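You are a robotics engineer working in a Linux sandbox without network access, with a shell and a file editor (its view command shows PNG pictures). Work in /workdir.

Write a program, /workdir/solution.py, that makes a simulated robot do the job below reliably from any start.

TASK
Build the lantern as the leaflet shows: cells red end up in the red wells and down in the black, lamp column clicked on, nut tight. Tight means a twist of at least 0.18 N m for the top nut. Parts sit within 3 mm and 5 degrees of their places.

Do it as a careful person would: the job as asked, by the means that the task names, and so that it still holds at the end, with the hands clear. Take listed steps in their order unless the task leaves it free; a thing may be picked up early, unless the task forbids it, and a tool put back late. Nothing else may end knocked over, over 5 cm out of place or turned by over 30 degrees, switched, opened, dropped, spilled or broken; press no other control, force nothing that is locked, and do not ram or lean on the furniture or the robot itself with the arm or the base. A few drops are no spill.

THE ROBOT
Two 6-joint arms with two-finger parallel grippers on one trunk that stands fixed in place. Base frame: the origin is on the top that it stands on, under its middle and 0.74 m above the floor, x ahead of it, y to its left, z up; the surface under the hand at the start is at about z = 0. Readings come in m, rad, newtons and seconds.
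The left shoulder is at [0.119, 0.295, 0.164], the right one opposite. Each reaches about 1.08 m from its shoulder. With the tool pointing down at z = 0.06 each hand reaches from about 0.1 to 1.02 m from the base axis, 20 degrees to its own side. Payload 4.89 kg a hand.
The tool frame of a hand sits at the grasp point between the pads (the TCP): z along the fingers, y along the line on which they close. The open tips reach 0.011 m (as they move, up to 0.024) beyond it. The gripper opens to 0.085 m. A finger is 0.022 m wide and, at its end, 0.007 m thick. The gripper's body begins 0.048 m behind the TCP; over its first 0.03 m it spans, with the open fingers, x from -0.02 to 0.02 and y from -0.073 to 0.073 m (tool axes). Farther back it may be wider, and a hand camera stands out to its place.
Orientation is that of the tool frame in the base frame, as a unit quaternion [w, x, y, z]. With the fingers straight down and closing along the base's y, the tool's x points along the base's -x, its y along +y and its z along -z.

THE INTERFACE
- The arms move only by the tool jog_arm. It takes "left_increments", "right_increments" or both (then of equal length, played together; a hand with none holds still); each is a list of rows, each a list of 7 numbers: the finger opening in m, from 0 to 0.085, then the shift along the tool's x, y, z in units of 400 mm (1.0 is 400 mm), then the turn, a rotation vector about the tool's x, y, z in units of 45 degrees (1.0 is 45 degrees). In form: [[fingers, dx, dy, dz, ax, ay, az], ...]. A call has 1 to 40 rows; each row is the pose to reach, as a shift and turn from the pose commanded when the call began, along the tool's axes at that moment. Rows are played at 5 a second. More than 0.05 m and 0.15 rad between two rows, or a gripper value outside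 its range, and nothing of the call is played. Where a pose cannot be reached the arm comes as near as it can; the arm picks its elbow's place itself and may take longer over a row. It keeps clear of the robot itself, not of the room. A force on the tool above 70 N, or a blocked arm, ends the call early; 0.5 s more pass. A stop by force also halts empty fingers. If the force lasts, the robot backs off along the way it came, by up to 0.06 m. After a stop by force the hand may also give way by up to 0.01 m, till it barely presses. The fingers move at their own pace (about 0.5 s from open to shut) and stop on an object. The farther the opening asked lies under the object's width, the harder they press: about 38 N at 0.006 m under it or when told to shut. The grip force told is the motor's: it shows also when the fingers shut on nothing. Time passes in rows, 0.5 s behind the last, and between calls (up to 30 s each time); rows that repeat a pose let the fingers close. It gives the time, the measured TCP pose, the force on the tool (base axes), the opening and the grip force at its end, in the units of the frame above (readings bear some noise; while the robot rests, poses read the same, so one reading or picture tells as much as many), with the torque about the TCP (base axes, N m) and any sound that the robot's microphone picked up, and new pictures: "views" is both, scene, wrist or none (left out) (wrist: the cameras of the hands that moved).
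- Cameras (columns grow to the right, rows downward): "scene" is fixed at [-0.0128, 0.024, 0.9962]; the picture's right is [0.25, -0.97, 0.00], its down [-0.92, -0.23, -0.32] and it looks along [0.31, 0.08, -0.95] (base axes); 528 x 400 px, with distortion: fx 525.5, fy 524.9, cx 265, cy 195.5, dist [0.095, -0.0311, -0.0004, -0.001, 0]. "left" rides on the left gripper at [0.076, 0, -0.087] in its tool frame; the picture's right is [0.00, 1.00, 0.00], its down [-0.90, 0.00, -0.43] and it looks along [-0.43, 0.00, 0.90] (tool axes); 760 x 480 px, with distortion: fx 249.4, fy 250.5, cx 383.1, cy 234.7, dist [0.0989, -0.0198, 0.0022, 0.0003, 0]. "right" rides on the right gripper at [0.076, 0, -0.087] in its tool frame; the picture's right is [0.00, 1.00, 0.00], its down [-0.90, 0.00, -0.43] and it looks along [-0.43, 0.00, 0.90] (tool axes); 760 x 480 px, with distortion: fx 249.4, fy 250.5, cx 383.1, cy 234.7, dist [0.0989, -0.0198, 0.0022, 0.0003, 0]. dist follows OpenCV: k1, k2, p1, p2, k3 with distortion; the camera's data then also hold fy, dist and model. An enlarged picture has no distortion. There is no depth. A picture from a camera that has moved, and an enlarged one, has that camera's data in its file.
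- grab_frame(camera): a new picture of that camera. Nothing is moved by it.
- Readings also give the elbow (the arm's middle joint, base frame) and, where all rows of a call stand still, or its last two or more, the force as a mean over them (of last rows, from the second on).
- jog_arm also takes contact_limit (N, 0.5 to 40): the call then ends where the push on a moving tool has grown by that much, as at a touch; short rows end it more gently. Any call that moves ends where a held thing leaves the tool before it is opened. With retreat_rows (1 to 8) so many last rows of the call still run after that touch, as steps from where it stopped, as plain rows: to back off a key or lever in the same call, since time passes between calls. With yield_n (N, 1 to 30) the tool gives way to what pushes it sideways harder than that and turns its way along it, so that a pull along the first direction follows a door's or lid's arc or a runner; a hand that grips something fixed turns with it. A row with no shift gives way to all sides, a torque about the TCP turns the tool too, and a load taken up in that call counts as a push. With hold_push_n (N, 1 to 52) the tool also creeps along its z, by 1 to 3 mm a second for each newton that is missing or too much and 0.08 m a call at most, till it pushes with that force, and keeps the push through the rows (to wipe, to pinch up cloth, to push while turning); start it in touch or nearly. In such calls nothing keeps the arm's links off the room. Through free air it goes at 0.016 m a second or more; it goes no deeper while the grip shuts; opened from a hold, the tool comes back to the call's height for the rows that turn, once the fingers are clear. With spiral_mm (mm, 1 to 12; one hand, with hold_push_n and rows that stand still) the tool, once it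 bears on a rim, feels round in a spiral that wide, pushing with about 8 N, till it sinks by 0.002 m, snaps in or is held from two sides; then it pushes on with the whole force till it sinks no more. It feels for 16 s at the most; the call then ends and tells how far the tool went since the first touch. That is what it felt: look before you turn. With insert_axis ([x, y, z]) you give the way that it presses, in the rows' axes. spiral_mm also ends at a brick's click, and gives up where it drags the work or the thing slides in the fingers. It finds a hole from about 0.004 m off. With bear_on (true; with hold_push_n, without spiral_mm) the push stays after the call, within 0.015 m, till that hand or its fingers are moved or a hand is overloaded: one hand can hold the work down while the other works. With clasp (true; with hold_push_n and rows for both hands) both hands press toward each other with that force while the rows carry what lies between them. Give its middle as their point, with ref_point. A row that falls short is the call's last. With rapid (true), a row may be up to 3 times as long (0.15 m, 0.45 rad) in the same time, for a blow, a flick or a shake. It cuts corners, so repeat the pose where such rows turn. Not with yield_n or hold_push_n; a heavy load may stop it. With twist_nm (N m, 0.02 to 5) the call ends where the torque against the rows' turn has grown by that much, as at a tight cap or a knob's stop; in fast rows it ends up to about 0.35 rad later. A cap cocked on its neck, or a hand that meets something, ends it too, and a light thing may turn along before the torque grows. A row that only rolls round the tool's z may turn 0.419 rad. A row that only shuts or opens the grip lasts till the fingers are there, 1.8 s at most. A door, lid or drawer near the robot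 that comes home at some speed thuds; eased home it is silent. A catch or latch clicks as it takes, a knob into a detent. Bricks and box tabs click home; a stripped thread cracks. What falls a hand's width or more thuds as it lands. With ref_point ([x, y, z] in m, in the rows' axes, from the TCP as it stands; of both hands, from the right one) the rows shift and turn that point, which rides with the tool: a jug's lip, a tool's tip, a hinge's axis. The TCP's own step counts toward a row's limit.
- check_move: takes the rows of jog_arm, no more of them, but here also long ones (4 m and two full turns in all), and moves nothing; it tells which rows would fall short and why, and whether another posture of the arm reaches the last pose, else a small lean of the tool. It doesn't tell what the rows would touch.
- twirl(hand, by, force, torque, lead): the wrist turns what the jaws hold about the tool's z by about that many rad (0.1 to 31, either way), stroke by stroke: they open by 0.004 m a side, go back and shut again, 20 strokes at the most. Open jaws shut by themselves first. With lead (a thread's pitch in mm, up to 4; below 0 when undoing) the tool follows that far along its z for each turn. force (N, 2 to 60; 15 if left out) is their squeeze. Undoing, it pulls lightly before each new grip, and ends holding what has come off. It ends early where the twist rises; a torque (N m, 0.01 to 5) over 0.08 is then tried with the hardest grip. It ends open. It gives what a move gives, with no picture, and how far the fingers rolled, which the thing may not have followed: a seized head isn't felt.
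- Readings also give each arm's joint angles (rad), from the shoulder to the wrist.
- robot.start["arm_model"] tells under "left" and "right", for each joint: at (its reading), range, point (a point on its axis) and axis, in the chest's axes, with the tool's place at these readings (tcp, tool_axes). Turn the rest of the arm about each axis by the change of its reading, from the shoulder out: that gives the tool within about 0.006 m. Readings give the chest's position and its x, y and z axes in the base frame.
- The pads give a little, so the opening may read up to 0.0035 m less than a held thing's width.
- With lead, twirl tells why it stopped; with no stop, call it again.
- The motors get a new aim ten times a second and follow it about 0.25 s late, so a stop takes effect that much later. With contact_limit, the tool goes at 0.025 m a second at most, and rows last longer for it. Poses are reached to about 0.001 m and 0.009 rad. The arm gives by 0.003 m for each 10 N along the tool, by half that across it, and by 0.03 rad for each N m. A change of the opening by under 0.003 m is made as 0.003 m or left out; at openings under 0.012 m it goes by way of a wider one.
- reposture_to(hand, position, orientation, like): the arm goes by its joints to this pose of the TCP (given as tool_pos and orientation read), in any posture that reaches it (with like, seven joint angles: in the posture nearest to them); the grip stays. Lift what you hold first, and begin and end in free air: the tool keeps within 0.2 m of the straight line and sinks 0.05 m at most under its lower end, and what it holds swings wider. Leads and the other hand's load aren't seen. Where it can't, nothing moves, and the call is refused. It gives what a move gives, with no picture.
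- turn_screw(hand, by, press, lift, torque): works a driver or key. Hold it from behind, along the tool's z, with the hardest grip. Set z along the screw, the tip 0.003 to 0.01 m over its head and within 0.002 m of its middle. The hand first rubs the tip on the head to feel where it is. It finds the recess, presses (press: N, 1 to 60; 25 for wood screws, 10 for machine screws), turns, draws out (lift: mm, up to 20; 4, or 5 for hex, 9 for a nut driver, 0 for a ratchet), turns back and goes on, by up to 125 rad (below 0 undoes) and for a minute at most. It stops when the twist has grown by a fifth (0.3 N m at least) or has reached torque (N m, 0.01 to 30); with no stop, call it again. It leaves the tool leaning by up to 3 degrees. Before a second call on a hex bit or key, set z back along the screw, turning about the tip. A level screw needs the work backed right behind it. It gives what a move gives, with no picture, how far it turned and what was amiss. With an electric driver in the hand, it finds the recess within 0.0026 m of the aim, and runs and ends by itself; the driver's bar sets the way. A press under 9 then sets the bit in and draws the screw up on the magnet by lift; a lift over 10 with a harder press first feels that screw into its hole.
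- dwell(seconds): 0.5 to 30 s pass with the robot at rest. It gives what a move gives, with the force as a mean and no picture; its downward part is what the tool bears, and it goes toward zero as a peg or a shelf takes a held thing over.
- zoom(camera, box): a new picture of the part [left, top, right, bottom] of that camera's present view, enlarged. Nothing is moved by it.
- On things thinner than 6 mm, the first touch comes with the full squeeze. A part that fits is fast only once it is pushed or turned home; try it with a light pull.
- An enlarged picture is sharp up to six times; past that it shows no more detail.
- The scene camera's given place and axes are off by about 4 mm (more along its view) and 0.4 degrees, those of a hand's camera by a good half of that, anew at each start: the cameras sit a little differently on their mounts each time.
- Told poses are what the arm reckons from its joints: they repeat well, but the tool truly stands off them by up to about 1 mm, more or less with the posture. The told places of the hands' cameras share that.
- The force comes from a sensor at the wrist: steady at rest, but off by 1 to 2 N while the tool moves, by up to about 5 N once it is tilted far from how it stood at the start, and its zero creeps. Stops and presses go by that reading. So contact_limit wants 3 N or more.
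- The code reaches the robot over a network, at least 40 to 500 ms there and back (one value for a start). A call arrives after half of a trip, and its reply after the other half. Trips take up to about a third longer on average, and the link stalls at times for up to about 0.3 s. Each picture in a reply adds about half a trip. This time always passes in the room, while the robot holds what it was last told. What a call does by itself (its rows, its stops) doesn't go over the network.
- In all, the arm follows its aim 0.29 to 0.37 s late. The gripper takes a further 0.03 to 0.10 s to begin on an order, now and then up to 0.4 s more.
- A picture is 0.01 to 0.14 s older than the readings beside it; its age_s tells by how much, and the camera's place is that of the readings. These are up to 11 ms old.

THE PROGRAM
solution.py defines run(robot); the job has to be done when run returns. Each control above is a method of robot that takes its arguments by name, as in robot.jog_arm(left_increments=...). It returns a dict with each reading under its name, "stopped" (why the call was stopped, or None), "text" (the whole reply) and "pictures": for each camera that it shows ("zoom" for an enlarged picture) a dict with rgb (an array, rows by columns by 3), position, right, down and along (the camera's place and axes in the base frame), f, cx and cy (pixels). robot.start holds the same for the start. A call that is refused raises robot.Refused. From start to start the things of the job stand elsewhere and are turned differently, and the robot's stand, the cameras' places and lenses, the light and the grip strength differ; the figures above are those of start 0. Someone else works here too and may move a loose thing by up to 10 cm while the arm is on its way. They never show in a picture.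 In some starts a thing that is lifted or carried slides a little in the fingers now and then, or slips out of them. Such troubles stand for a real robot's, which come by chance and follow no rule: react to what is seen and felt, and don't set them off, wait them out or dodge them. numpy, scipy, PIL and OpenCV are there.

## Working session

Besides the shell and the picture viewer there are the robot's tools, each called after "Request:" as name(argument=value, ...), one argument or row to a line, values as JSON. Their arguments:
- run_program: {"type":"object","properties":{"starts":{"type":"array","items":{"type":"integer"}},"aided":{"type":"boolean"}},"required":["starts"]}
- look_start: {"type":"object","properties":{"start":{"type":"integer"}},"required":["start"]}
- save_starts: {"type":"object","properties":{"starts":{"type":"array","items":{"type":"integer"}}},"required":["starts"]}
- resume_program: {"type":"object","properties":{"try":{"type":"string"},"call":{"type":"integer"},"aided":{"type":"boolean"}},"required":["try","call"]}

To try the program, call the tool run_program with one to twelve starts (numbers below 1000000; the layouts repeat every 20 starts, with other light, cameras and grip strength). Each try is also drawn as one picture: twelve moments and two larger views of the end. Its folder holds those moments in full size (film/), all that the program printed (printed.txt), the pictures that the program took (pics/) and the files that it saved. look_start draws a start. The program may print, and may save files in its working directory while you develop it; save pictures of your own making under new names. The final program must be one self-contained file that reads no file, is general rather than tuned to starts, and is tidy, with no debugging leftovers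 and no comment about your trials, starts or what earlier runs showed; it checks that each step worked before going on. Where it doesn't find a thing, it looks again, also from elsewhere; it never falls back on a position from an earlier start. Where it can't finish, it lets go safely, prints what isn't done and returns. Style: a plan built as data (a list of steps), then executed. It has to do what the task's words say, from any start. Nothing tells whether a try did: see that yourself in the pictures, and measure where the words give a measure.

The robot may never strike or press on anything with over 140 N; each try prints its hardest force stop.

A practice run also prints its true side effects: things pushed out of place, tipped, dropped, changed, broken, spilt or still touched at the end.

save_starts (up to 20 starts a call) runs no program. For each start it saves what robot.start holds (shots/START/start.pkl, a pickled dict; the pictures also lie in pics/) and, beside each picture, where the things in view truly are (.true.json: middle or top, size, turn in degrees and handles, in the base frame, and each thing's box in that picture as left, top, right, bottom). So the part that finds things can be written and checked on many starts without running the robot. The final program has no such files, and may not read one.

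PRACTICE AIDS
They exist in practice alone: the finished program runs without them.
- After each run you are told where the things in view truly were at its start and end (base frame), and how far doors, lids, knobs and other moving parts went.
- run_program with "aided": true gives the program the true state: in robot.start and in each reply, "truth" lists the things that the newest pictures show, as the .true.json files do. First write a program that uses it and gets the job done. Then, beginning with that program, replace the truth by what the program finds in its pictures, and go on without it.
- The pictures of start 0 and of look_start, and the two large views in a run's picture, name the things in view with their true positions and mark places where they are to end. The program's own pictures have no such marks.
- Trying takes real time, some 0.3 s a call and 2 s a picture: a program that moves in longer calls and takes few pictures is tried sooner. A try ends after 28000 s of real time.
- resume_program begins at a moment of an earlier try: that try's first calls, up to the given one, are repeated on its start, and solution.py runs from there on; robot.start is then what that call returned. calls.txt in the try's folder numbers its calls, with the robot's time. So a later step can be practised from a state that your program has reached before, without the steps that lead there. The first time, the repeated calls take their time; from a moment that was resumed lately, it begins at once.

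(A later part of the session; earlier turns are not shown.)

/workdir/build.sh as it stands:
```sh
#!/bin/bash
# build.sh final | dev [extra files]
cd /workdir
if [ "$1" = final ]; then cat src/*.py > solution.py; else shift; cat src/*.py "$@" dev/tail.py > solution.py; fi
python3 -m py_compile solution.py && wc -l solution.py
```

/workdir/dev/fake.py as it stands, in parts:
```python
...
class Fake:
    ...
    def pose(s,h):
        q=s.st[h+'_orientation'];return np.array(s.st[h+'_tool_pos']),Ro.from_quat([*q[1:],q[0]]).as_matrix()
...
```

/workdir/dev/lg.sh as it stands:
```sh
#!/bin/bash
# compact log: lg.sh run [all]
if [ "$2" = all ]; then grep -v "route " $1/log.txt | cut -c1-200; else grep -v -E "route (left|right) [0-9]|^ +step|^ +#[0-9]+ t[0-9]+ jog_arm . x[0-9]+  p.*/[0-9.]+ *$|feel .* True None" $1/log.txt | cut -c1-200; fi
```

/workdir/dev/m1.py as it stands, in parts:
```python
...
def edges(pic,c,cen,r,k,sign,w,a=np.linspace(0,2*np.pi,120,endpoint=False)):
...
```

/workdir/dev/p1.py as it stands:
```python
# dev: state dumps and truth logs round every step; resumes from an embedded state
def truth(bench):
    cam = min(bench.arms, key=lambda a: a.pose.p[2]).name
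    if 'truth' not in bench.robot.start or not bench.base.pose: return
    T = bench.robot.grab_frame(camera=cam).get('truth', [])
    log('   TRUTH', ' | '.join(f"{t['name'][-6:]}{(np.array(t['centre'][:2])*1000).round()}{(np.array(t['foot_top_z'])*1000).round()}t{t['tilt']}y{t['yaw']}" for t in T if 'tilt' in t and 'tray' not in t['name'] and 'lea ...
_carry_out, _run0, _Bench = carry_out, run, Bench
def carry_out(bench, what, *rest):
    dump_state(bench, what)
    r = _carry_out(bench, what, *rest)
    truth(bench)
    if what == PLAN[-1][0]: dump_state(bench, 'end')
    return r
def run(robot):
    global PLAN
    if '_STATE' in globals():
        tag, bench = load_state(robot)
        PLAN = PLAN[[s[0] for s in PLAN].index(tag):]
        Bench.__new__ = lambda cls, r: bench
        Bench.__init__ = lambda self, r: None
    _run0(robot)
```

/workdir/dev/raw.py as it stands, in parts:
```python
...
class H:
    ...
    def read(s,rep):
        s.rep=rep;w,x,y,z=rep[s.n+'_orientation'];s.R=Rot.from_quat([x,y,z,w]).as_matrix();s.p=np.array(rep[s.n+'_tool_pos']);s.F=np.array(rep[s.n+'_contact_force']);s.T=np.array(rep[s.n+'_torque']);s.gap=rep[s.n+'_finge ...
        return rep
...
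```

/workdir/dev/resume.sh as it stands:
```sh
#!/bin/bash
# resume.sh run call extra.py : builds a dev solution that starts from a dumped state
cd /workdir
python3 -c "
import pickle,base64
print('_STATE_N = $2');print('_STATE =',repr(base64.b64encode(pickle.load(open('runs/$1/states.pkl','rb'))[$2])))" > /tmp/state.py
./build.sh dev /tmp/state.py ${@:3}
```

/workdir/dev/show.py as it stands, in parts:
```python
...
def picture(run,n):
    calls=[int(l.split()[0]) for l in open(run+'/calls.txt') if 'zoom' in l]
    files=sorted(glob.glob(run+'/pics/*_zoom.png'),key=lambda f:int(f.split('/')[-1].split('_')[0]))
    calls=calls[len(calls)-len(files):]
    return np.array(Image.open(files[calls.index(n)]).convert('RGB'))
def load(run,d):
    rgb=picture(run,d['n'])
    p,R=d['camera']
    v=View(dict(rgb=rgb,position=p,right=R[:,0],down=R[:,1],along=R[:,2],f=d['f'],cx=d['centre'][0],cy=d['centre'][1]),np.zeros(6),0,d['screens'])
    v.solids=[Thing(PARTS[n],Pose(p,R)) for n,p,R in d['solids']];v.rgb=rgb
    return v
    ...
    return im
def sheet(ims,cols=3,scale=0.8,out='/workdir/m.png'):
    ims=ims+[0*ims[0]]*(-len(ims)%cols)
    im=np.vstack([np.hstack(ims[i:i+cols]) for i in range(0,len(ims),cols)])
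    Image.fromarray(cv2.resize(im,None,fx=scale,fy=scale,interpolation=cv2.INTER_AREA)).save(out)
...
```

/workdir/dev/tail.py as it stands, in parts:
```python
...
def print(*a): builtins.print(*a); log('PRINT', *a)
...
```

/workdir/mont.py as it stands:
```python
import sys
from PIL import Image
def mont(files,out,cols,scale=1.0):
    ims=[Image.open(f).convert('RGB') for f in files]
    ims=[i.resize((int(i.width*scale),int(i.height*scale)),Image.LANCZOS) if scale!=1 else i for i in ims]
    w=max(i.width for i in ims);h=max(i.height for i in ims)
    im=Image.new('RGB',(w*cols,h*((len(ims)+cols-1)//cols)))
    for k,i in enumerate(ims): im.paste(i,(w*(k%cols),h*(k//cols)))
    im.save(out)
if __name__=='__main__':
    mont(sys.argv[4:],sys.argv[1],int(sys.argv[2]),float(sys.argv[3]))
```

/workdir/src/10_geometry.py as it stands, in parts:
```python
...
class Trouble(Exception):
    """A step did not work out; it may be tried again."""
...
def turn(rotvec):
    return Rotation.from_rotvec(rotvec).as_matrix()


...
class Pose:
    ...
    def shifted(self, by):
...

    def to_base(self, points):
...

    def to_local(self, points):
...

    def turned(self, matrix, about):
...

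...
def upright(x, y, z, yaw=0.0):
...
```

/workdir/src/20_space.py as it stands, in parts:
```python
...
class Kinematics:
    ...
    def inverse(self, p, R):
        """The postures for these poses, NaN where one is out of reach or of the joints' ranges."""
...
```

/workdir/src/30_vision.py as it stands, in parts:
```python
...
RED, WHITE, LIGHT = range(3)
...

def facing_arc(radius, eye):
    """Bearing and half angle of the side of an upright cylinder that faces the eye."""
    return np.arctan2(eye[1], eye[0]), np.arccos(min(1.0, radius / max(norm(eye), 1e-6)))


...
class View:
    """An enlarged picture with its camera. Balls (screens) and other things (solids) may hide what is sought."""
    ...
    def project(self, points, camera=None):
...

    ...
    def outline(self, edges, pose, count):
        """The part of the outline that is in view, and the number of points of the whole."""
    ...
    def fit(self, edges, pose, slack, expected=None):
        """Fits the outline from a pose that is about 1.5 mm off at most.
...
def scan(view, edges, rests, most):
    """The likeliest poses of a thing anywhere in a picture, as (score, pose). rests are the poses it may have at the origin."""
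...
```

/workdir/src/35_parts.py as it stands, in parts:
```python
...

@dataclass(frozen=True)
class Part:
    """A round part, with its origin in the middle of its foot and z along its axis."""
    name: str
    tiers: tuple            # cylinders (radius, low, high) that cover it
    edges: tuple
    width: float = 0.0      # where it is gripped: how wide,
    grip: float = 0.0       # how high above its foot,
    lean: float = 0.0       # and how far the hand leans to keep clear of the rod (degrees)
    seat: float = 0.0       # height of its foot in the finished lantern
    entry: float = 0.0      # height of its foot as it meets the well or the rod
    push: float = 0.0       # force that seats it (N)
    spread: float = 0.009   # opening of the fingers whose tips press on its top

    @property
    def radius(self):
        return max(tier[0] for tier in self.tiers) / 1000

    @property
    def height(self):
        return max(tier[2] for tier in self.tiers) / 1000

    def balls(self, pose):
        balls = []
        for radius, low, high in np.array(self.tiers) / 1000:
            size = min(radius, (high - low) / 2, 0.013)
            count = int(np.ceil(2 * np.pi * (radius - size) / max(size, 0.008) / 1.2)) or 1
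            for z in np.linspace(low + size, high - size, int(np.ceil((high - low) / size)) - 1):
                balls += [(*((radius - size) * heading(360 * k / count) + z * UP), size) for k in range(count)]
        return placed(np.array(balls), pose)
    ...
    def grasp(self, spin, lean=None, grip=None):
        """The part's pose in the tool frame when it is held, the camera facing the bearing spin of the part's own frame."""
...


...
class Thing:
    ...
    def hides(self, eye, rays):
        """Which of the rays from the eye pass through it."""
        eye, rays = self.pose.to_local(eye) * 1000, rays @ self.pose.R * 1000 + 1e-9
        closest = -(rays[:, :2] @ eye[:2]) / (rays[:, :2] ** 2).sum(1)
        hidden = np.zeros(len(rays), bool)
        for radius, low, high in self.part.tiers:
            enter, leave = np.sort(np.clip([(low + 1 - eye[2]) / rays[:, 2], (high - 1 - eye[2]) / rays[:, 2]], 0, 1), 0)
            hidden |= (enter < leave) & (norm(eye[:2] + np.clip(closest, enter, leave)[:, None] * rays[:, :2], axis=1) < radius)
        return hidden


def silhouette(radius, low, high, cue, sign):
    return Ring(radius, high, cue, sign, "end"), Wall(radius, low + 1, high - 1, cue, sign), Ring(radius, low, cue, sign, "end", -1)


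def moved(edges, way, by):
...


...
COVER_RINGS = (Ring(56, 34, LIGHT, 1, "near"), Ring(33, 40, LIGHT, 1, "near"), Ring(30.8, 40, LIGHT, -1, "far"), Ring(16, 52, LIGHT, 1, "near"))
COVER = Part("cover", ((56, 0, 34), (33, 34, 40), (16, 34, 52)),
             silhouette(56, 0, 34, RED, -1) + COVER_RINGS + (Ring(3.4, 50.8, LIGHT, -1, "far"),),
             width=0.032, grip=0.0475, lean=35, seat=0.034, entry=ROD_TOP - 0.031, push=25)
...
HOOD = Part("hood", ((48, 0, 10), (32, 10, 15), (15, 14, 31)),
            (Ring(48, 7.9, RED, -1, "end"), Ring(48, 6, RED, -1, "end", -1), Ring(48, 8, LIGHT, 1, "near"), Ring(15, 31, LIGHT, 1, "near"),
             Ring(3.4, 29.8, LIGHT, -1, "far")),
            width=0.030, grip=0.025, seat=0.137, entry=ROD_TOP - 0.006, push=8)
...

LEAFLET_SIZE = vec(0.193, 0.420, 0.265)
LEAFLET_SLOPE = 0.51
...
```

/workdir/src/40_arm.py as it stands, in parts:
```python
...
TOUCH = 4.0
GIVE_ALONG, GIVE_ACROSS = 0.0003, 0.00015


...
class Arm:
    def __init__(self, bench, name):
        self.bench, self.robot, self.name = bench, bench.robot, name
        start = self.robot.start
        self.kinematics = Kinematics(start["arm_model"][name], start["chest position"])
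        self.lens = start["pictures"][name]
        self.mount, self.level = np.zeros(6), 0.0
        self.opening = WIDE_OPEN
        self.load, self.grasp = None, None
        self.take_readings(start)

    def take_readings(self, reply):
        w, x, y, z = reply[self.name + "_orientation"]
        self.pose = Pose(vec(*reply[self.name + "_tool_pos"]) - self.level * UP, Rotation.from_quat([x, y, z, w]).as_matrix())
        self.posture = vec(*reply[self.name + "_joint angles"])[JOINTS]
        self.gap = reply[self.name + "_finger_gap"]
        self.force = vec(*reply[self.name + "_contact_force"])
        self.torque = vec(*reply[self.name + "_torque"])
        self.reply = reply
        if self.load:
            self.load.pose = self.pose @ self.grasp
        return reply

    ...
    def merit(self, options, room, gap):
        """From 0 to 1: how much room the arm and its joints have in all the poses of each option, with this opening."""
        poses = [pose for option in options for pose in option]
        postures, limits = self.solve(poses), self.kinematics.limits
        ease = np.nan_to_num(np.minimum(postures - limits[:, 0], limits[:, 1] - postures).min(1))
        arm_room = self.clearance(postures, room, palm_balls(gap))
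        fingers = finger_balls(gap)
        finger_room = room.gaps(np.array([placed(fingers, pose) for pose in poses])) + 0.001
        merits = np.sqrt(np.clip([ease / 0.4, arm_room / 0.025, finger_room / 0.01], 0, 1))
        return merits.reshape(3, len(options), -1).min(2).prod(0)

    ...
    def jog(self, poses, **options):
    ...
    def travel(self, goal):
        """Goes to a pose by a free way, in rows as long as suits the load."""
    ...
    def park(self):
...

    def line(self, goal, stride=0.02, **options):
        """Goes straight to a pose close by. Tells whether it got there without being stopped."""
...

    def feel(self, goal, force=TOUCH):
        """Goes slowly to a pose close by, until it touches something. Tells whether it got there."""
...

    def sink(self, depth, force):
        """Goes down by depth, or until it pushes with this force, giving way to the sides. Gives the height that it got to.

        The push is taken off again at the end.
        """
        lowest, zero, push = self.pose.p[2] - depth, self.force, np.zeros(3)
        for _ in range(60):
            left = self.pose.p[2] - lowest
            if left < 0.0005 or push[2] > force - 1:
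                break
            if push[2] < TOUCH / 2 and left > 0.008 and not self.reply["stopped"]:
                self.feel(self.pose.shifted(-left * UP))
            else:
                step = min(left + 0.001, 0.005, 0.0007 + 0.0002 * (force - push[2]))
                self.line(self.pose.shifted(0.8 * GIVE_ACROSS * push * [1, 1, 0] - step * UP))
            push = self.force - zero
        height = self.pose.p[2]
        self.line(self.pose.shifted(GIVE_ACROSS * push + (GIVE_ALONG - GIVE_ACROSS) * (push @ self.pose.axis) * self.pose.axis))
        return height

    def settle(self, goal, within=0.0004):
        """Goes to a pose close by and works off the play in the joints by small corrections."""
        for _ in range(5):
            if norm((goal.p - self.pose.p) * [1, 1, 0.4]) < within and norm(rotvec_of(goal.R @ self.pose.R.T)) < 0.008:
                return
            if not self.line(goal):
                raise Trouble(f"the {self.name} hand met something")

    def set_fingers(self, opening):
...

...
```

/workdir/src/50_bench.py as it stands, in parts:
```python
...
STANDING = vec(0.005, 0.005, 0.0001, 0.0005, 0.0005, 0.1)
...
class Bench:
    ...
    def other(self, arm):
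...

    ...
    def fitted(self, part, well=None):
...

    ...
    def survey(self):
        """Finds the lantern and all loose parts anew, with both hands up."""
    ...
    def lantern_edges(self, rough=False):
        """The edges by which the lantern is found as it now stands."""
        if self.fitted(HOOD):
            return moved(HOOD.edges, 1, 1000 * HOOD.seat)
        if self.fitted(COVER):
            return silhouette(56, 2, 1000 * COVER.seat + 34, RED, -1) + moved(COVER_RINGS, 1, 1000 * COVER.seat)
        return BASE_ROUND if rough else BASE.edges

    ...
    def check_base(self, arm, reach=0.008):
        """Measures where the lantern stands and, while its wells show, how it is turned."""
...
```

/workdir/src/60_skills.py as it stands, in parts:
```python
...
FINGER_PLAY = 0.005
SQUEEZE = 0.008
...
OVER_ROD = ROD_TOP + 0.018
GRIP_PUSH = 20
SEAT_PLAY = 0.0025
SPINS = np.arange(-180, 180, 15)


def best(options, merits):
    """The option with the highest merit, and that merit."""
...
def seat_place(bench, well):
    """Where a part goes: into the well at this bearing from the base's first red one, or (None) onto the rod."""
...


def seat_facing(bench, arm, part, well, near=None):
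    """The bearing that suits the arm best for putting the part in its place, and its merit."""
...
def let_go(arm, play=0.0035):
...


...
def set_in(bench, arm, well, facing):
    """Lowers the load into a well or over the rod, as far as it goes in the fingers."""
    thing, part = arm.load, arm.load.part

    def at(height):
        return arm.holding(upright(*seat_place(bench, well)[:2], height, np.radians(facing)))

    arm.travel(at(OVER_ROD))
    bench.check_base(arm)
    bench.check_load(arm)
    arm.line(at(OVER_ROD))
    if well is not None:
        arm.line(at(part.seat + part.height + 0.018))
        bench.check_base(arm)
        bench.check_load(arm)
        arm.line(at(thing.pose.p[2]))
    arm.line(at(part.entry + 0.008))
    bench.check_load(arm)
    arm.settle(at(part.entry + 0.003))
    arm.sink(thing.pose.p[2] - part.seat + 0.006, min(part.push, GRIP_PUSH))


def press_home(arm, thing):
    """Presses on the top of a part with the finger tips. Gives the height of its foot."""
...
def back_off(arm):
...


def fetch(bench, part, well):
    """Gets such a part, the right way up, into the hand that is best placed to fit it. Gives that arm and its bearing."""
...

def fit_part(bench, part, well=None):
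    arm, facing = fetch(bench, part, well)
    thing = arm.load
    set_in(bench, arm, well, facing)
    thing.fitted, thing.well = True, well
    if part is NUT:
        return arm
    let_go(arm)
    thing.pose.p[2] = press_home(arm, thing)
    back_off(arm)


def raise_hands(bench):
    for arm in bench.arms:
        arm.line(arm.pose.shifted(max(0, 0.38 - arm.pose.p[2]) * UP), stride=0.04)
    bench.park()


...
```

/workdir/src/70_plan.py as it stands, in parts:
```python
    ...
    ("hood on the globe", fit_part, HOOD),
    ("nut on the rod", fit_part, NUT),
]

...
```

```bash
cd /workdir
python3 - <<'EOF'
p='src/40_arm.py'; s=open(p).read()
a=s.index("    def sink("); b=s.index("    def settle(")
s=s[:a]+'''    def bear(self, depth, force):
        """Goes down by depth, or until it pushes with this force, giving way to the sides. Gives the shift that takes the push off."""
        lowest, aim, zero, push = self.pose.p[2] - depth, self.pose.p, self.force, np.zeros(3)
        free = True
        for _ in range(60):
            left = self.pose.p[2] - lowest
            if left < 0.0005 or push[2] > force - 1:
                break
            if free and left > 0.008:
                self.feel(self.pose.shifted(-left * UP))
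                aim, free = self.pose.p, False
            else:
                step = SIDE_GIVE * push * [1, 1, 0] - min(left + 0.001, 0.005, 0.0007 + 0.00025 * (force - push[2])) * UP
                self.line(self.pose.shifted(step))
                aim, free = aim + step, self.force[2] - zero[2] < TOUCH / 2
            push = self.force - zero
        return self.pose.p - aim

    def sink(self, depth, force):
        """Bears down and takes the push off again. Gives the height that the tool got to."""
        relief = self.bear(depth, force)
        height = self.pose.p[2]
        self.line(self.pose.shifted(relief))
        return height

    def twirl(self, angle, pitch, torque):
        """Turns what lies between the fingers, stroke by stroke, and ends open. Tells whether the twist stopped it."""
        reply = self.take_readings(self.robot.twirl(hand=self.name, by=angle, lead=1000 * pitch * np.sign(angle), torque=torque))
        self.opening = self.gap
        return "twist" in (reply["stopped"] or "")

'''+s[b:]
s=s.replace("GIVE_ALONG, GIVE_ACROSS = 0.0003, 0.00015\n","SIDE_GIVE = 0.00012\n")
s=s.replace('''        self.load, self.grasp = None, None
''','''        self.load, self.grasp = None, None
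        self.heard = []
''')
s=s.replace('''        self.reply = reply
''','''        self.heard.append(reply.get("heard") or "")
        self.reply = reply
''')
open(p,'w').write(s)

p='src/60_skills.py'; s=open(p).read()
s=s.replace('''    arm.sink(thing.pose.p[2] - part.seat + 0.006, min(part.push, GRIP_PUSH))
''','''    arm.heard.clear()
    arm.sink(thing.pose.p[2] - part.seat + 0.006, min(part.push, GRIP_PUSH))
    if thing.pose.p[2] > part.entry - 0.0015:
        raise Trouble(f"the {part.name} does not go in")
    thing.fitted, thing.well = True, well
''')
a=s.index("def fit_part("); b=s.index("def raise_hands")
s=s[:a]+'''def reach_for(bench, thing):
    """Brings an open hand down round a part that is on the lantern already. Gives that arm."""
    part = thing.part
    arm, (facing, _) = max(((arm, seat_facing(bench, arm, part, thing.well)) for arm in bench.arms), key=lambda option: option[1][1])

    def at(height):
        return upright(*seat_place(bench, thing.well)[:2], height) @ part.grasp(facing).inverse()

    bench.other(arm).park()
    arm.set_fingers(part.width + 2 * FINGER_PLAY)
    arm.travel(at(OVER_ROD))
    bench.check_base(arm)
    arm.settle(at(OVER_ROD), 0.001)
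    thing.pose = upright(*seat_place(bench, thing.well)[:2], thing.pose.p[2])
    if not arm.feel(at(thing.pose.p[2])):
        raise Trouble(f"the fingers met something beside the {part.name}")
    return arm


def bring(bench, part, well=None):
    """Gets the part onto the lantern, if it is not there yet, and a hand to it. Gives the part and the arm."""
    thing = bench.fitted(part, well)
    if thing:
        return thing, reach_for(bench, thing)
    arm, facing = fetch(bench, part, well)
    set_in(bench, arm, well, facing)
    return arm.load, arm


def check_seat(arm, thing):
    """Presses the part home and makes sure that it sits at its height."""
    thing.pose.p[2] = press_home(arm, thing)
    back_off(arm)
    error = thing.pose.p[2] - thing.part.seat
    if abs(error) > SEAT_PLAY:
        thing.fitted = error > 0
        raise Trouble(f"the {thing.part.name} is {1000 * error:.1f} mm off its seat")


def fit_part(bench, part, well=None):
    thing, arm = bring(bench, part, well)
    if arm.load:
        let_go(arm)
    check_seat(arm, thing)
    if part is COLUMN and not any("snap" in sound or "click" in sound for sound in arm.heard):
        raise Trouble("the lamp column did not click")


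def run_down_nut(bench):
    nut, arm = bring(bench, NUT)
    arm.load = None
    for _ in range(4):
        if arm.twirl(6 * np.pi, THREAD_PITCH, 0.08):
            break
    nut.pose = upright(*arm.pose.p[:2], NUT.seat + 0.002)
    check_seat(arm, nut)


def tighten_nut(bench):
    """Turns the nut against its seat, bearing down so that the lantern does not turn along."""
    nut, arm = bring(bench, NUT)
    for _ in range(4):
        side = arm.kinematics.side
        arm.line(arm.pose.turned(turn(UP * STROKE), arm.pose.p))
        arm.set_fingers(NUT.width - SQUEEZE)
        relief = arm.bear(0.004, 14)
        start = arm.pose
        reply = arm.jog([start.turned(turn(-UP * angle), start.p) for angle in np.linspace(0, STROKE, 41)[1:]], twist_nm=TIGHT)
        arm.line(arm.pose.shifted(relief if not reply["stopped"] else 0 * relief))
        arm.set_fingers(NUT.width + 2 * FINGER_PLAY)
        if "twist" in (reply["stopped"] or ""):
            break
    else:
        raise Trouble("the nut does not get tight")
    back_off(arm)


'''+s[b:]
s=s.replace("SEAT_PLAY = 0.0025\n","SEAT_PLAY = 0.0025\nTHREAD_PITCH = 0.001\nTIGHT = 0.3\nSTROKE = 1.4\n")
open(p,'w').write(s)
p='src/70_plan.py'; s=open(p).read()
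s=s.replace('''    ("nut on the rod", fit_part, NUT),
''','''    ("nut run down the thread", run_down_nut),
    ("nut tight", tighten_nut),
    ("hands clear", Bench.park),
''')
open(p,'w').write(s)
EOF
dev/resume.sh 017_start0 439 dev/p1.py; sed -i 's/PLAN\[\[s\[0\] for s in PLAN\].index(tag):\]/PLAN[[s[0][:4] if tag[:4] == "nut " and tag not in [q[0] for q in PLAN] else s[0] for s in PLAN].index(tag[:4] if tag not in [q[0] for q in PLAN] else tag):]/' dev/p1.py;  dev/resume.sh 017_start0 439 dev/p1.py
```

```text
1543 solution.py
1543 solution.py
```

Request:
resume_program(
  try="017_start0",
  call=439,
  aided=true,
)

```text
start 0: the program ran to its end; ended at 945 s after 110 calls; force stops 0; side effects: none; picture: runs/020_start0/film.png
truly, at the start (base frame, m): lantern base middle [0.258, 0.071, 0.091], turned -7.0 degrees; lantern cell middle [0.21, 0.335, 0.031], turned 180.0 degrees; lantern cell middle [0.21, 0.275, 0.031], turned 180.0 degrees; lantern cell middle [0.27, 0.335, 0.031], turned 180.0 degrees; lantern cell middle [0.27, 0.275, 0.031], turned 180.0 degrees; cell cover middle [0.237, -0.092, 0.032], turned 180.0 degrees; reflector cone middle [0.24, 0.22, 0.014], turned 180.0 degrees; lantern globe middle [0.235, -0.215, 0.044], turned 180.0 degrees; lantern hood middle [0.361, -0.13, 0.022], turned 180.0 degrees; lamp column middle [0.33, 0.335, 0.026], turned 180.0 degrees; top nut middle [0.33, 0.235, 0.014], turned 180.0 degrees; blue shorts middle [0.371, 0.591, 0.034], its own corners (two of the hem, then the upper outer ends) [[0.382, 0.637, 0.001], [0.252, 0.628, 0.001], [0.253, 0.523, 0.005], [0.401, 0.498, 0.002]], the middle of its top edge [0.295, 0.571, 0.001], 18% lying open; lantern leaflet middle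 [0.579, 0.132, 0.133], turned -82.0 degrees; cell tray middle [0.27, 0.28, 0.007], turned -90.0 degrees; globe tray middle [0.295, -0.15, 0.007], turned -90.0 degrees
truly, at the end (base frame, m): lantern base middle [0.258, 0.071, 0.091], turned -10.0 degrees; cell cover middle [0.258, 0.071, 0.06], turned 177.0 degrees; lantern globe middle [0.257, 0.07, 0.105], turned 179.0 degrees; lantern hood middle [0.258, 0.071, 0.152], turned -178.0 degrees; top nut middle [0.258, 0.071, 0.175], turned 154.0 degrees
nut tight: the nut does not get tight
nut tight: the base is not in sight
nut tight: the base is not in sight
nut tight: the base is not in sight
nut tight: the base is not in sight
Not done: nut tight; hands clear
```

```bash
cd /workdir && dev/lg.sh runs/020_start0 all | grep -v "^ *step" | cut -c1-230 | tail -75
```

```text
      #468 t845 twirl r x0 {'hand': 'right', 'by': 18.84955592153876, 'lead': np.float64(1.0), 'torque': 0.08} p[258.2  71.5 197.6] F[ 0.3 -0.6 -0.5] T[11.  4. -2.] gap44.8/0.2 the twist at the wrist 
        TEXT ['fingers rolled: 1.361', 'strokes: 3', 'stopped: the twist at the wrist rose to the torque asked for']
      #469 t846 jog_arm r x1  p[258.3  71.3 217. ] F[ 0.8 -0.9 -0.7] T[15. 10. -3.] gap44.8/0.1  
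      #470 t848 jog_arm r x2  p[258.2  71.3 217.1] F[ 0.7 -0.9 -0.5] T[16.  9. -3.] gap9.5/0.0  
      #471 t849 jog_arm r x1  p[255.8  71.8 213.3] F[ 0.9 -0.6 -0.3] T[13. 12. -1.] gap9.5/0.0  
      #472 t850 jog_arm r x4 {'contact_limit': 4.0} p[255.9  71.8 207. ] F[ 0.3 -0.4  0.6] T[ 7.  4. -1.] gap9.5/0.0 stopped in row 4 (right hand): touch 
    feel right False None cpu0.0
      #473 t851 jog_arm r x1  p[256.   71.8 207. ] F[-0.3 -0.9  4.7] T[ 2.  5. -1.] gap9.5/0.0  
      #474 t852 jog_arm r x1  p[256.   71.9 206.9] F[-1.2 -2.   9.1] T[ 1. -1.  1.] gap9.5/0.0  
      #475 t853 jog_arm r x1  p[256.   71.9 207. ] F[ 0.5 -0.2  0.3] T[7. 6. 0.] gap9.5/0.1  
  sink right 0.014 8 207.7 None cpu0.0
press_home right nut foot 168.2 cpu0.0
      #476 t854 jog_arm r x3  p[255.8  71.9 256.2] F[ 0.4 -0.5 -0.7] T[ 9.  4. -3.] gap9.5/0.0  
   TRUTH n base[258.  71.][  0. 181.]t0y-10.0 | n cell[282.  87.][12. 62.]t0y176.0 | n cell[234.  54.][12. 63.]t1y-176.0 | n cell[275.  47.][12. 63.]t177y34.0 | n cell[241.  94.][12. 62.]t180y-174.0 |
STATE 477 nut tight
      #478 t858 jog_arm r x12  p[ 278.7 -196.2  625.2] F[ 0.6 -0.7 -0.9] T[11. 10. -2.] gap9.5/0.1  
      #479 t859 jog_arm l x2  p[279.7 197.1 625.6] F[ 0.2 -1.7  0.2] T[22.  1.  2.] gap39.5/0.1  
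      #480 t866 jog_arm l x28  p[261.8  83.6 267.1] F[ 0.4 -1.8  1. ] T[24.  5.  3.] gap39.5/0.0  
      #481 t867 jog_arm l x3  p[259.8  72.  228.2] F[ 0.8 -1.9  1.3] T[25. 10.  1.] gap39.5/0.1  
check_base left pic#482 share 0.71 [257.38  71.18   0.  ] tilt[0. 0.] yaw 42.9 cpu0.1
      #483 t868 jog_arm l x1  p[257.2  71.5 228.9] F[ 0.4 -2.   1. ] T[27.  4.  1.] gap39.5/0.0  
      #484 t870 jog_arm l x8 {'contact_limit': 4.0} p[257.3  71.5 197.8] F[ 0.5 -1.8  1. ] T[25.  6.  3.] gap39.1/0.2  
feel left True None cpu0.0
      #485 t875 jog_arm l x18  p[257.4  71.5 197.6] F[ 0.6 -1.6  1. ] T[21.  7.  1.] gap39.5/0.2  
      #486 t877 jog_arm l x2  p[257.2  71.5 197.6] F[ 0.5 -1.8  1. ] T[25.  8.  3.] gap30.0/37.7  
      #487 t878 jog_arm l x1  p[257.2  71.5 197.6] F[-0.9  0.3 11.3] T[24. 19. -1.] gap30.0/37.4  
      #488 t879 jog_arm l x1  p[257.3  71.5 197.6] F[-2.   1.4 16.5] T[28. 19. -1.] gap30.0/37.7  
      #489 t885 jog_arm l x40 {'twist_nm': 0.3} p[257.5  70.8 196. ] F[ 0.8 -2.6  1. ] T[ 16.  -8. -22.] gap28.9/34.5 stopped in row 14 (left hand): the torque grew by the amount asked 
      #490 t886 jog_arm l x1  p[257.5  70.8 196. ] F[ 0.2 -1.7  1.2] T[ 22.   0. -16.] gap28.9/35.5  
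      #491 t887 jog_arm l x2  p[257.6  70.8 196. ] F[ 0.5 -1.3  1.4] T[17.  6.  1.] gap39.9/0.1  
      #492 t891 jog_arm l x18  p[257.5  70.9 195.7] F[ 0.8 -1.6  0.9] T[20. 11.  2.] gap39.9/0.0  
      #493 t893 jog_arm l x2  p[257.2  70.7 195.7] F[ 1.  -2.   0.7] T[26. 15.  3.] gap29.6/36.7  
      #494 t894 jog_arm l x1  p[257.3  70.6 195.7] F[-0.9 -0.2 11.1] T[32. 20.  2.] gap29.6/36.9  
      #495 t895 jog_arm l x1  p[257.3  70.6 195.7] F[-1.4  0.4 13.7] T[32. 22.  3.] gap29.6/37.0  
      #496 t896 jog_arm l x1  p[257.3  70.7 195.7] F[-0.6 -2.4 16. ] T[25. 28.  5.] gap29.6/36.9  
      #497 t898 jog_arm l x40 {'twist_nm': 0.3} p[257.2  70.7 195.7] F[ 0.9 -1.8  2.1] T[ 19.  11. -24.] gap29.6/37.2 stopped in row 3 (left hand): the torque grew by the amount asked 
      #498 t899 jog_arm l x1  p[257.2  70.7 195.7] F[ 0.7 -1.6  1.4] T[22.  4. -9.] gap29.6/37.5  
      #499 t900 jog_arm l x2  p[257.2  70.7 195.6] F[ 0.4 -1.5  1. ] T[19.  5.  2.] gap39.5/0.0  
      #500 t904 jog_arm l x18  p[257.6  70.5 195.7] F[ 0.9 -1.5  1.1] T[20. 11.  2.] gap39.5/0.1  
      #501 t907 jog_arm l x2  p[257.5  70.6 195.8] F[ 1.  -1.3  1.2] T[17. 16.  0.] gap30.0/37.1  
      #502 t908 jog_arm l x1  p[257.6  70.5 195.8] F[-0.8  0.4 11.6] T[25. 23.  1.] gap30.0/37.5  
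      #503 t908 jog_arm l x1  p[257.6  70.6 195.8] F[-0.6 -1.9 16.4] T[26. 31.  1.] gap30.0/36.8  
      #504 t911 jog_arm l x40 {'twist_nm': 0.3} p[257.4  70.7 194.4] F[ 2.1 -2.   0.9] T[ 17.  12. -24.] gap28.9/34.8 stopped in row 7 (left hand): the torque grew by the amount asked 
      #505 t912 jog_arm l x1  p[257.5  70.8 194.4] F[ 1.6 -1.3  1.1] T[ 30.  21. -10.] gap28.9/34.5  
      #506 t914 jog_arm l x2  p[257.5  70.8 194.4] F[ 1.3 -1.2  0.9] T[15. 17.  2.] gap39.9/0.1  
      #507 t918 jog_arm l x18  p[258.1  70.6 194.6] F[ 0.2 -1.2  1.5] T[15.  1.  2.] gap39.9/0.0  
      #508 t920 jog_arm l x2  p[257.5  70.5 194.2] F[ 0.2 -1.5  1.6] T[19.  7.  2.] gap29.6/36.8  
      #509 t921 jog_arm l x1  p[257.6  70.5 194.2] F[-1.3  0.4 12.3] T[26. 17.  1.] gap29.6/37.7  
      #510 t922 jog_arm l x1  p[257.6  70.5 194.2] F[-2.1  0.9 14.9] T[25. 14.  1.] gap29.6/37.0  
      #511 t923 jog_arm l x40 {'twist_nm': 0.3} p[257.6  70.5 194.1] F[-0.2 -0.7  1.9] T[  7.  -2. -24.] gap29.6/37.1 stopped in row 3 (left hand): the torque grew by the amount asked 
      #512 t924 jog_arm l x1  p[257.6  70.5 194.2] F[ 0.5 -0.9  0.9] T[  5.  -5. -14.] gap29.6/37.0  
      #513 t926 jog_arm l x2  p[257.6  70.5 194.2] F[ 0.2 -1.   0.8] T[12.  2.  3.] gap39.5/0.0  
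PRINT nut tight: the nut does not get tight
start_over
      #514 t927 jog_arm l x2  p[257.6  70.5 194.1] F[ 0.2 -0.8  0.8] T[10.  1.  2.] gap46.7/0.0  
      #515 t930 jog_arm l x12 {'contact_limit': 10} p[257.7  70.1 239.5] F[ 1.2 -1.1  1. ] T[14. 17.  1.] gap46.7/0.1  
  feel left 10 True None cpu0.0
      #516 t934 jog_arm l x15  p[279.4 196.1 625. ] F[ 0.7 -1.7  0.3] T[22.  9.  1.] gap46.4/0.0  
    !! survey the base is not in sight
  !! start_over the base is not in sight
PRINT nut tight: the base is not in sight
start_over
    !! survey the base is not in sight
  !! start_over the base is not in sight
PRINT nut tight: the base is not in sight
start_over
    !! survey the base is not in sight
  !! start_over the base is not in sight
PRINT nut tight: the base is not in sight
start_over
    !! survey the base is not in sight
  !! start_over the base is not in sight
PRINT nut tight: the base is not in sight
   TRUTH n base[258.  71.][  0. 181.]t0y-10.0 | n cell[282.  88.][12. 62.]t0y176.0 | n cell[234.  54.][12. 62.]t1y-176.0 | n cell[275.  47.][12. 63.]t177y34.0 | n cell[241.  94.][12. 62.]t180y-174.0 |
PRINT Not done: nut tight; hands clear
```

```bash
cd /workdir && python3 - <<'EOF'
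import re
print(open('runs/020_start0/calls.txt').read().split('\n')[514:526])
EOF
python3 dev/show.py runs/020_start0 482 517 521; cp m.png m1.png; python3 dev/show.py runs/017_start0 454 414 381; python3 mont.py m2.png 1 1 m1.png m.png
```

```text
['515 930.2 s jog_arm', '516 934.0 s jog_arm', '517 934.0 s zoom', '518 934.2 s zoom', '519 934.3 s zoom', '520 934.6 s zoom', '521 934.7 s zoom', '522 934.9 s zoom', '523 935.0 s zoom', '524 935.2 s zoom', '525 936.7 s zoom', '526 936.9 s zoom']
```

View /workdir/m2.png

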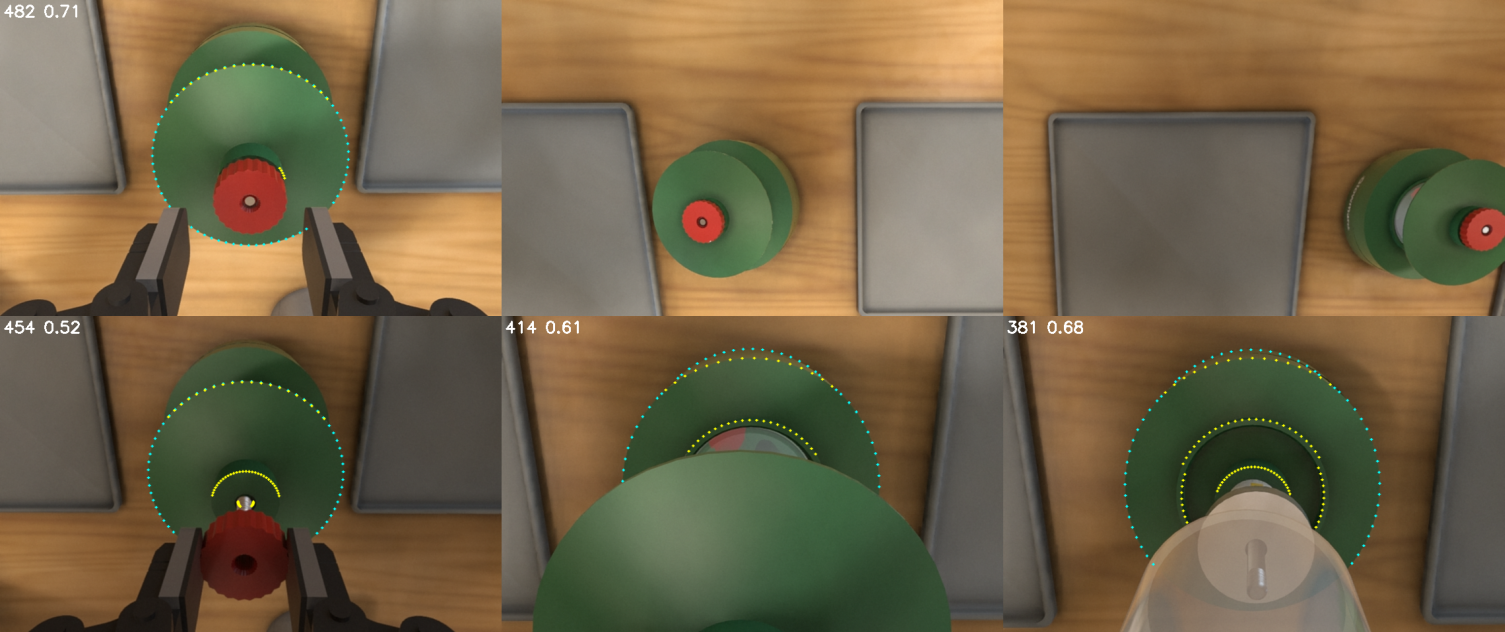

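```bash
cd /workdir && cat >> dev/show.py <<'EOF'
EOF
cat > dev/off.py <<'EOF'
"""offline helpers: views from a run's pictures, with the calibration of a dumped state"""
import sys,glob,json,pickle,time,numpy as np,cv2
from PIL import Image
for f in sorted(glob.glob('/workdir/src/[1-6]*.py')): exec(open(f).read())
np.set_printoptions(precision=2,suppress=True,linewidth=200)
def pic(run,n):
    calls=[int(l.split()[0]) for l in open(run+'/calls.txt') if 'zoom' in l]
    files=sorted(glob.glob(run+'/pics/*_zoom.png'),key=lambda f:int(f.split('/')[-1].split('_')[0]))
    calls=calls[len(calls)-len(files):]
    f=files[calls.index(n)]
    d=json.load(open(f.replace('.png','.json')));d['rgb']=np.array(Image.open(f).convert('RGB'));return d
def calib(run):
    S=pickle.load(open(run+'/states.pkl','rb'));tag,st=pickle.loads(S[max(S)])
    return {h:(st[1+i]['mount'][1],st[1+i]['level'][1]) for i,h in enumerate(('left','right'))}
def view(run,n,hand,cal=None):
    d=pic(run,n);m,l=(cal or calib(run))[hand];v=View(d,m,l,np.zeros((0,4)));v.rgb=d['rgb'];return v
def draw(v,E,pose,text='',im=None):
    im=v.rgb.copy() if im is None else im;o,_=v.outline(E,pose,72)
    for u,c in zip(v.project(pose.to_base(o.points)),o.cues): cv2.circle(im,tuple((u*16).astype(int).tolist()),20,[(0,255,255),(0,80,255),(255,255,0)][c],-1,cv2.LINE_AA,4)
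    cv2.putText(im,text,(5,25),0,0.8,(255,255,255),2)
    return im
def sheet(ims,cols=3,scale=0.66,out='/workdir/m.png'):
    ims=ims+[0*ims[0]]*(-len(ims)%cols)
    im=np.vstack([np.hstack(ims[i:i+cols]) for i in range(0,len(ims),cols)])
    Image.fromarray(cv2.resize(im,None,fx=scale,fy=scale,interpolation=cv2.INTER_AREA)).save(out)
EOF
cat > /tmp/a.py <<'EOF'
exec(open('/workdir/dev/off.py').read())
run='runs/020_start0';E=moved(HOOD.edges,1,137)
for n in range(517,525):
    v=view(run,n,'left' if n<521 else 'right')
    for s,p in scan(v,E,[upright(0,0,0)],2):
        f=v.fit(E,p,STANDING);print(n,round(s,2),p.p*1000,round(f.share,2),f.pose.p*1000)
EOF
python3 /tmp/a.py
```

```text
517 0.27 [257.  72.   0.] 0.42 [256.96  71.89  -0.  ]
517 0.21 [311.   97.5   0. ] 0.2 [311.    99.44  -0.  ]
518 0.23 [464. 219.   0.] 0.28 [464.71 218.38   0.  ]
518 0.22 [420.5 231.    0. ] 0.14 [420.9  232.83   0.  ]
519 0.32 [248.   91.5   0. ] 0.3 [248.64  94.1   -0.  ]
519 0.21 [131. 417.   0.] 0.2 [128.93 416.11  -0.  ]
520 0.3 [414.5 277.5   0. ] 0.18 [414.17 277.08   0.  ]
520 0.23 [464. 219.   0.] 0.25 [464.63 218.36   0.  ]
521 0.28 [251.   25.5   0. ] 0.22 [249.58  24.37  -0.  ]
521 0.23 [263.  84.   0.] 0.23 [263.18  83.26   0.  ]
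522 0.29 [249.5  24.    0. ] 0.31 [249.42  24.35  -0.  ]
522 0.26 [261.5  75.    0. ] 0.63 [261.37  74.32   0.  ]
523 0.19 [ 101. -420.    0.] 0.17 [ 100.87 -420.43    0.  ]
523 0.19 [ 185.  -247.5    0. ] 0.2 [ 185.88 -248.01    0.  ]
524 0.17 [ 243.5 -249.     0. ] 0.14 [ 244.17 -248.68    0.  ]
524 0.16 [ 369.5 -130.5    0. ] 0.1 [ 368.72 -130.78   -0.  ]
```

```bash
cd /workdir && python3 - <<'EOF'
p='src/30_vision.py'; s=open(p).read()
s=s.replace('''def facing_arc(''','''@dataclass(frozen=True)
class Beside:
    """The stretch of an edge that shows beside a cylinder (radius, low, high) on the same axis, not before or behind it."""
    edge: object
    cylinder: tuple

    @property
    def cue(self):
        return self.edge.cue

    @property
    def sign(self):
        return self.edge.sign

    def sample(self, eye, count):
        points, out, along = self.edge.sample(eye, count)
        free = ~pierce(eye, 3 * (points - eye), *self.cylinder)
        return points[free], out[free], along[free]


def pierce(eye, rays, radius, low, high):
    """Which of the rays from the eye pass through an upright cylinder round the origin."""
    rays = rays + 1e-9
    closest = -(rays[:, :2] @ eye[:2]) / (rays[:, :2] ** 2).sum(1)
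    enter, leave = np.sort(np.clip([(low - eye[2]) / rays[:, 2], (high - eye[2]) / rays[:, 2]], 0, 1), 0)
    return (enter < leave) & (norm(eye[:2] + np.clip(closest, enter, leave)[:, None] * rays[:, :2], axis=1) < radius)


def facing_arc(''')
open(p,'w').write(s)
p='src/35_parts.py'; s=open(p).read()
a=s.index("        eye, rays = self.pose.to_local"); b=s.index("def silhouette")
s=s[:a]+'''        eye, rays = self.pose.to_local(eye) * 1000, rays @ self.pose.R * 1000
        return np.any([pierce(eye, rays, radius, low + 1, high - 1) for radius, low, high in self.part.tiers], 0)


'''+s[b:]
s=s.replace('''LEAFLET_SIZE =''','''COVERED_BASE = silhouette(56, 2, 68, RED, -1)
COVERED_LANTERN = COVERED_BASE + moved(COVER_RINGS, 1, 34)
HOODED_LANTERN = (*(Beside(edge, (49, 142, 146)) for edge in COVERED_BASE), *moved(HOOD.edges[2:3], 1, 137),
                  *(Beside(edge, (57, 0, 68)) for edge in moved(HOOD.edges[:2], 1, 137)))

LEAFLET_SIZE =''',1)
open(p,'w').write(s)
p='src/50_bench.py'; s=open(p).read()
s=s.replace("return moved(HOOD.edges, 1, 1000 * HOOD.seat)","return HOODED_LANTERN")
s=s.replace("return silhouette(56, 2, 1000 * COVER.seat + 34, RED, -1) + moved(COVER_RINGS, 1, 1000 * COVER.seat)","return COVERED_LANTERN")
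open(p,'w').write(s)
EOF
cat > /tmp/a.py <<'EOF'
exec(open('/workdir/dev/off.py').read())
run='runs/020_start0';E=HOODED_LANTERN;ims=[]
for n in range(517,525):
    v=view(run,n,'left' if n<521 else 'right')
    for s,p in scan(v,E,[upright(0,0,0)],2):
        f=v.fit(E,p,STANDING);print(n,round(s,2),p.p*1000,round(f.share,2),f.pose.p*1000)
        if s>0.4: ims.append(draw(v,E,f.pose))
for r,n,h in ((run,482,'left'),('runs/017_start0',454,'right')):
    v=view(r,n,h);f=v.fit(E,upright(.259,.071,0),STANDING);print(f.share,f.pose.p*1000);ims.append(draw(v,E,f.pose))
sheet(ims)
EOF
python3 /tmp/a.py
```

```text
517 0.73 [257.  72.   0.] 0.82 [257.06  72.    -0.  ]
517 0.23 [227.  241.5   0. ] 0.11 [228.25 241.67  -0.  ]
518 0.58 [257.  72.   0.] 0.82 [257.04  71.9    0.  ]
518 0.21 [531.5 172.5   0. ] 0.15 [531.57 171.13   0.  ]
519 0.52 [257.  72.   0.] 0.75 [256.95  71.88   0.  ]
519 0.26 [323.  541.5   0. ] 0.24 [322.98 542.19  -0.  ]
520 0.2 [482. 273.   0.] 0.16 [483.1  272.12   0.  ]
520 0.2 [531.5 172.5   0. ] 0.12 [531.55 170.99   0.  ]
521 0.53 [261.5  75.    0. ] 0.78 [261.39  74.38  -0.  ]
521 0.26 [275.  136.5   0. ] 0.33 [275.23 136.42   0.  ]
522 0.36 [261.5  75.    0. ] 0.82 [261.41  74.4   -0.  ]
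522 0.23 [251.  27.   0.] 0.2 [251.49  26.74  -0.  ]
523 0.18 [ 225.5 -219.     0. ] 0.0 [ 225.5 -219.     0. ]
523 0.17 [  87.5 -405.     0. ] 0.0 [  87.5 -405.     0. ]
524 0.17 [ 347. -216.    0.] 0.0 [ 347. -216.    0.]
524 0.14 [ 432.5 -225.     0. ] 0.07 [ 431.26 -225.32   -0.  ]
0.822429906542056 [257.44  71.12  -0.  ]
0.7102803738317757 [260.3   71.56   0.01]
```

View /workdir/m.png

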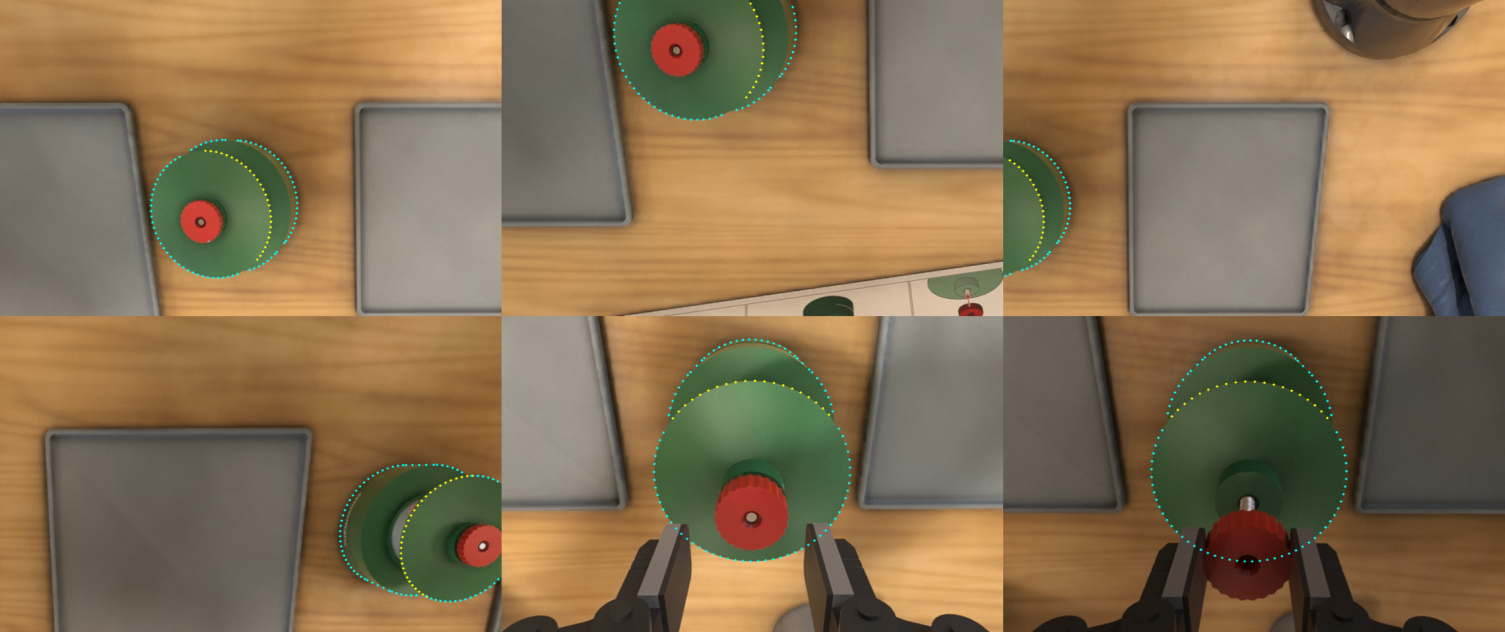

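```bash
cd /workdir && python3 - <<'EOF'
p='src/60_skills.py'; s=open(p).read()
a=s.index("def tighten_nut"); b=s.index("def raise_hands")
s=s[:a]+'''def tighten_nut(bench):
    """Turns the nut against its seat in small steps, bearing down so that the lantern does not turn along."""
    nut, arm = bring(bench, NUT)
    start, twists = arm.pose.turned(turn(0.3 * UP), arm.pose.p), [0]
    for _ in range(5):
        arm.line(start)
        zero = arm.torque[2]
        arm.set_fingers(NUT.width - SQUEEZE)
        relief = arm.bear(0.004, 14)
        for _ in range(8):
            arm.jog([arm.pose.turned(turn(-0.08 * UP), arm.pose.p)] * 2)
            twists.append(arm.torque[2] - zero)
            if twists[-1] > TIGHT:
                break
        arm.line(arm.pose.shifted(relief))
        arm.set_fingers(NUT.width + 2 * FINGER_PLAY)
        if twists[-1] > TIGHT:
            break
    back_off(arm)
    if sorted(twists)[-2] < TIGHT_ENOUGH and twists[-1] <= TIGHT:
        raise Trouble("the nut does not get tight")


'''+s[b:]
s=s.replace("TIGHT = 0.3\nSTROKE = 1.4\n","TIGHT, TIGHT_ENOUGH = 0.3, 0.24\n")
s=s.replace('''    for _ in range(4):
        if arm.twirl(''','''    for _ in range(3):
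        if arm.twirl(''')
s=s.replace('''    arm, (facing, _) = max(((arm, seat_facing(bench, arm, part, thing.well)) for arm in bench.arms), key=lambda option: option[1][1])
''','''    options = [(arm, *seat_facing(bench, arm, part, thing.well)) for arm in bench.arms]
    arm, facing, _ = max(options, key=lambda option: option[2] * (1 - option[0].pose.p[2]))
''')
s=s.replace('''    arm.travel(at(OVER_ROD))
    bench.check_base(arm)
''','''    arm.travel(at(OVER_ROD))
    bench.check_base(arm, 0.012)
''')
open(p,'w').write(s)
p='src/40_arm.py'; s=open(p).read()
s=s.replace('''        return merits.reshape(3, len(options), -1).min(2).prod(0)''','''        merits[0] *= 1 - 0.02 * abs(np.nan_to_num(postures[:, 5]))
        return merits.reshape(3, len(options), -1).min(2).prod(0)''')
s=s.replace("lead=1000 * pitch * np.sign(angle)","lead=1000 * pitch")
open(p,'w').write(s)
EOF
cat > dev/p3.py <<'EOF'
# dev: an extra survey after some steps
_carry_out2 = carry_out
def carry_out(bench, what, *rest):
    r = _carry_out2(bench, what, *rest)
    if r and what.split()[0] in ('cover', 'reflector', 'globe', 'hood') or 'second' in what:
        try: bench.survey()
        except Trouble: pass
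    return r
EOF
./build.sh dev dev/p1.py dev/p3.py
```

```text
1582 solution.py
```

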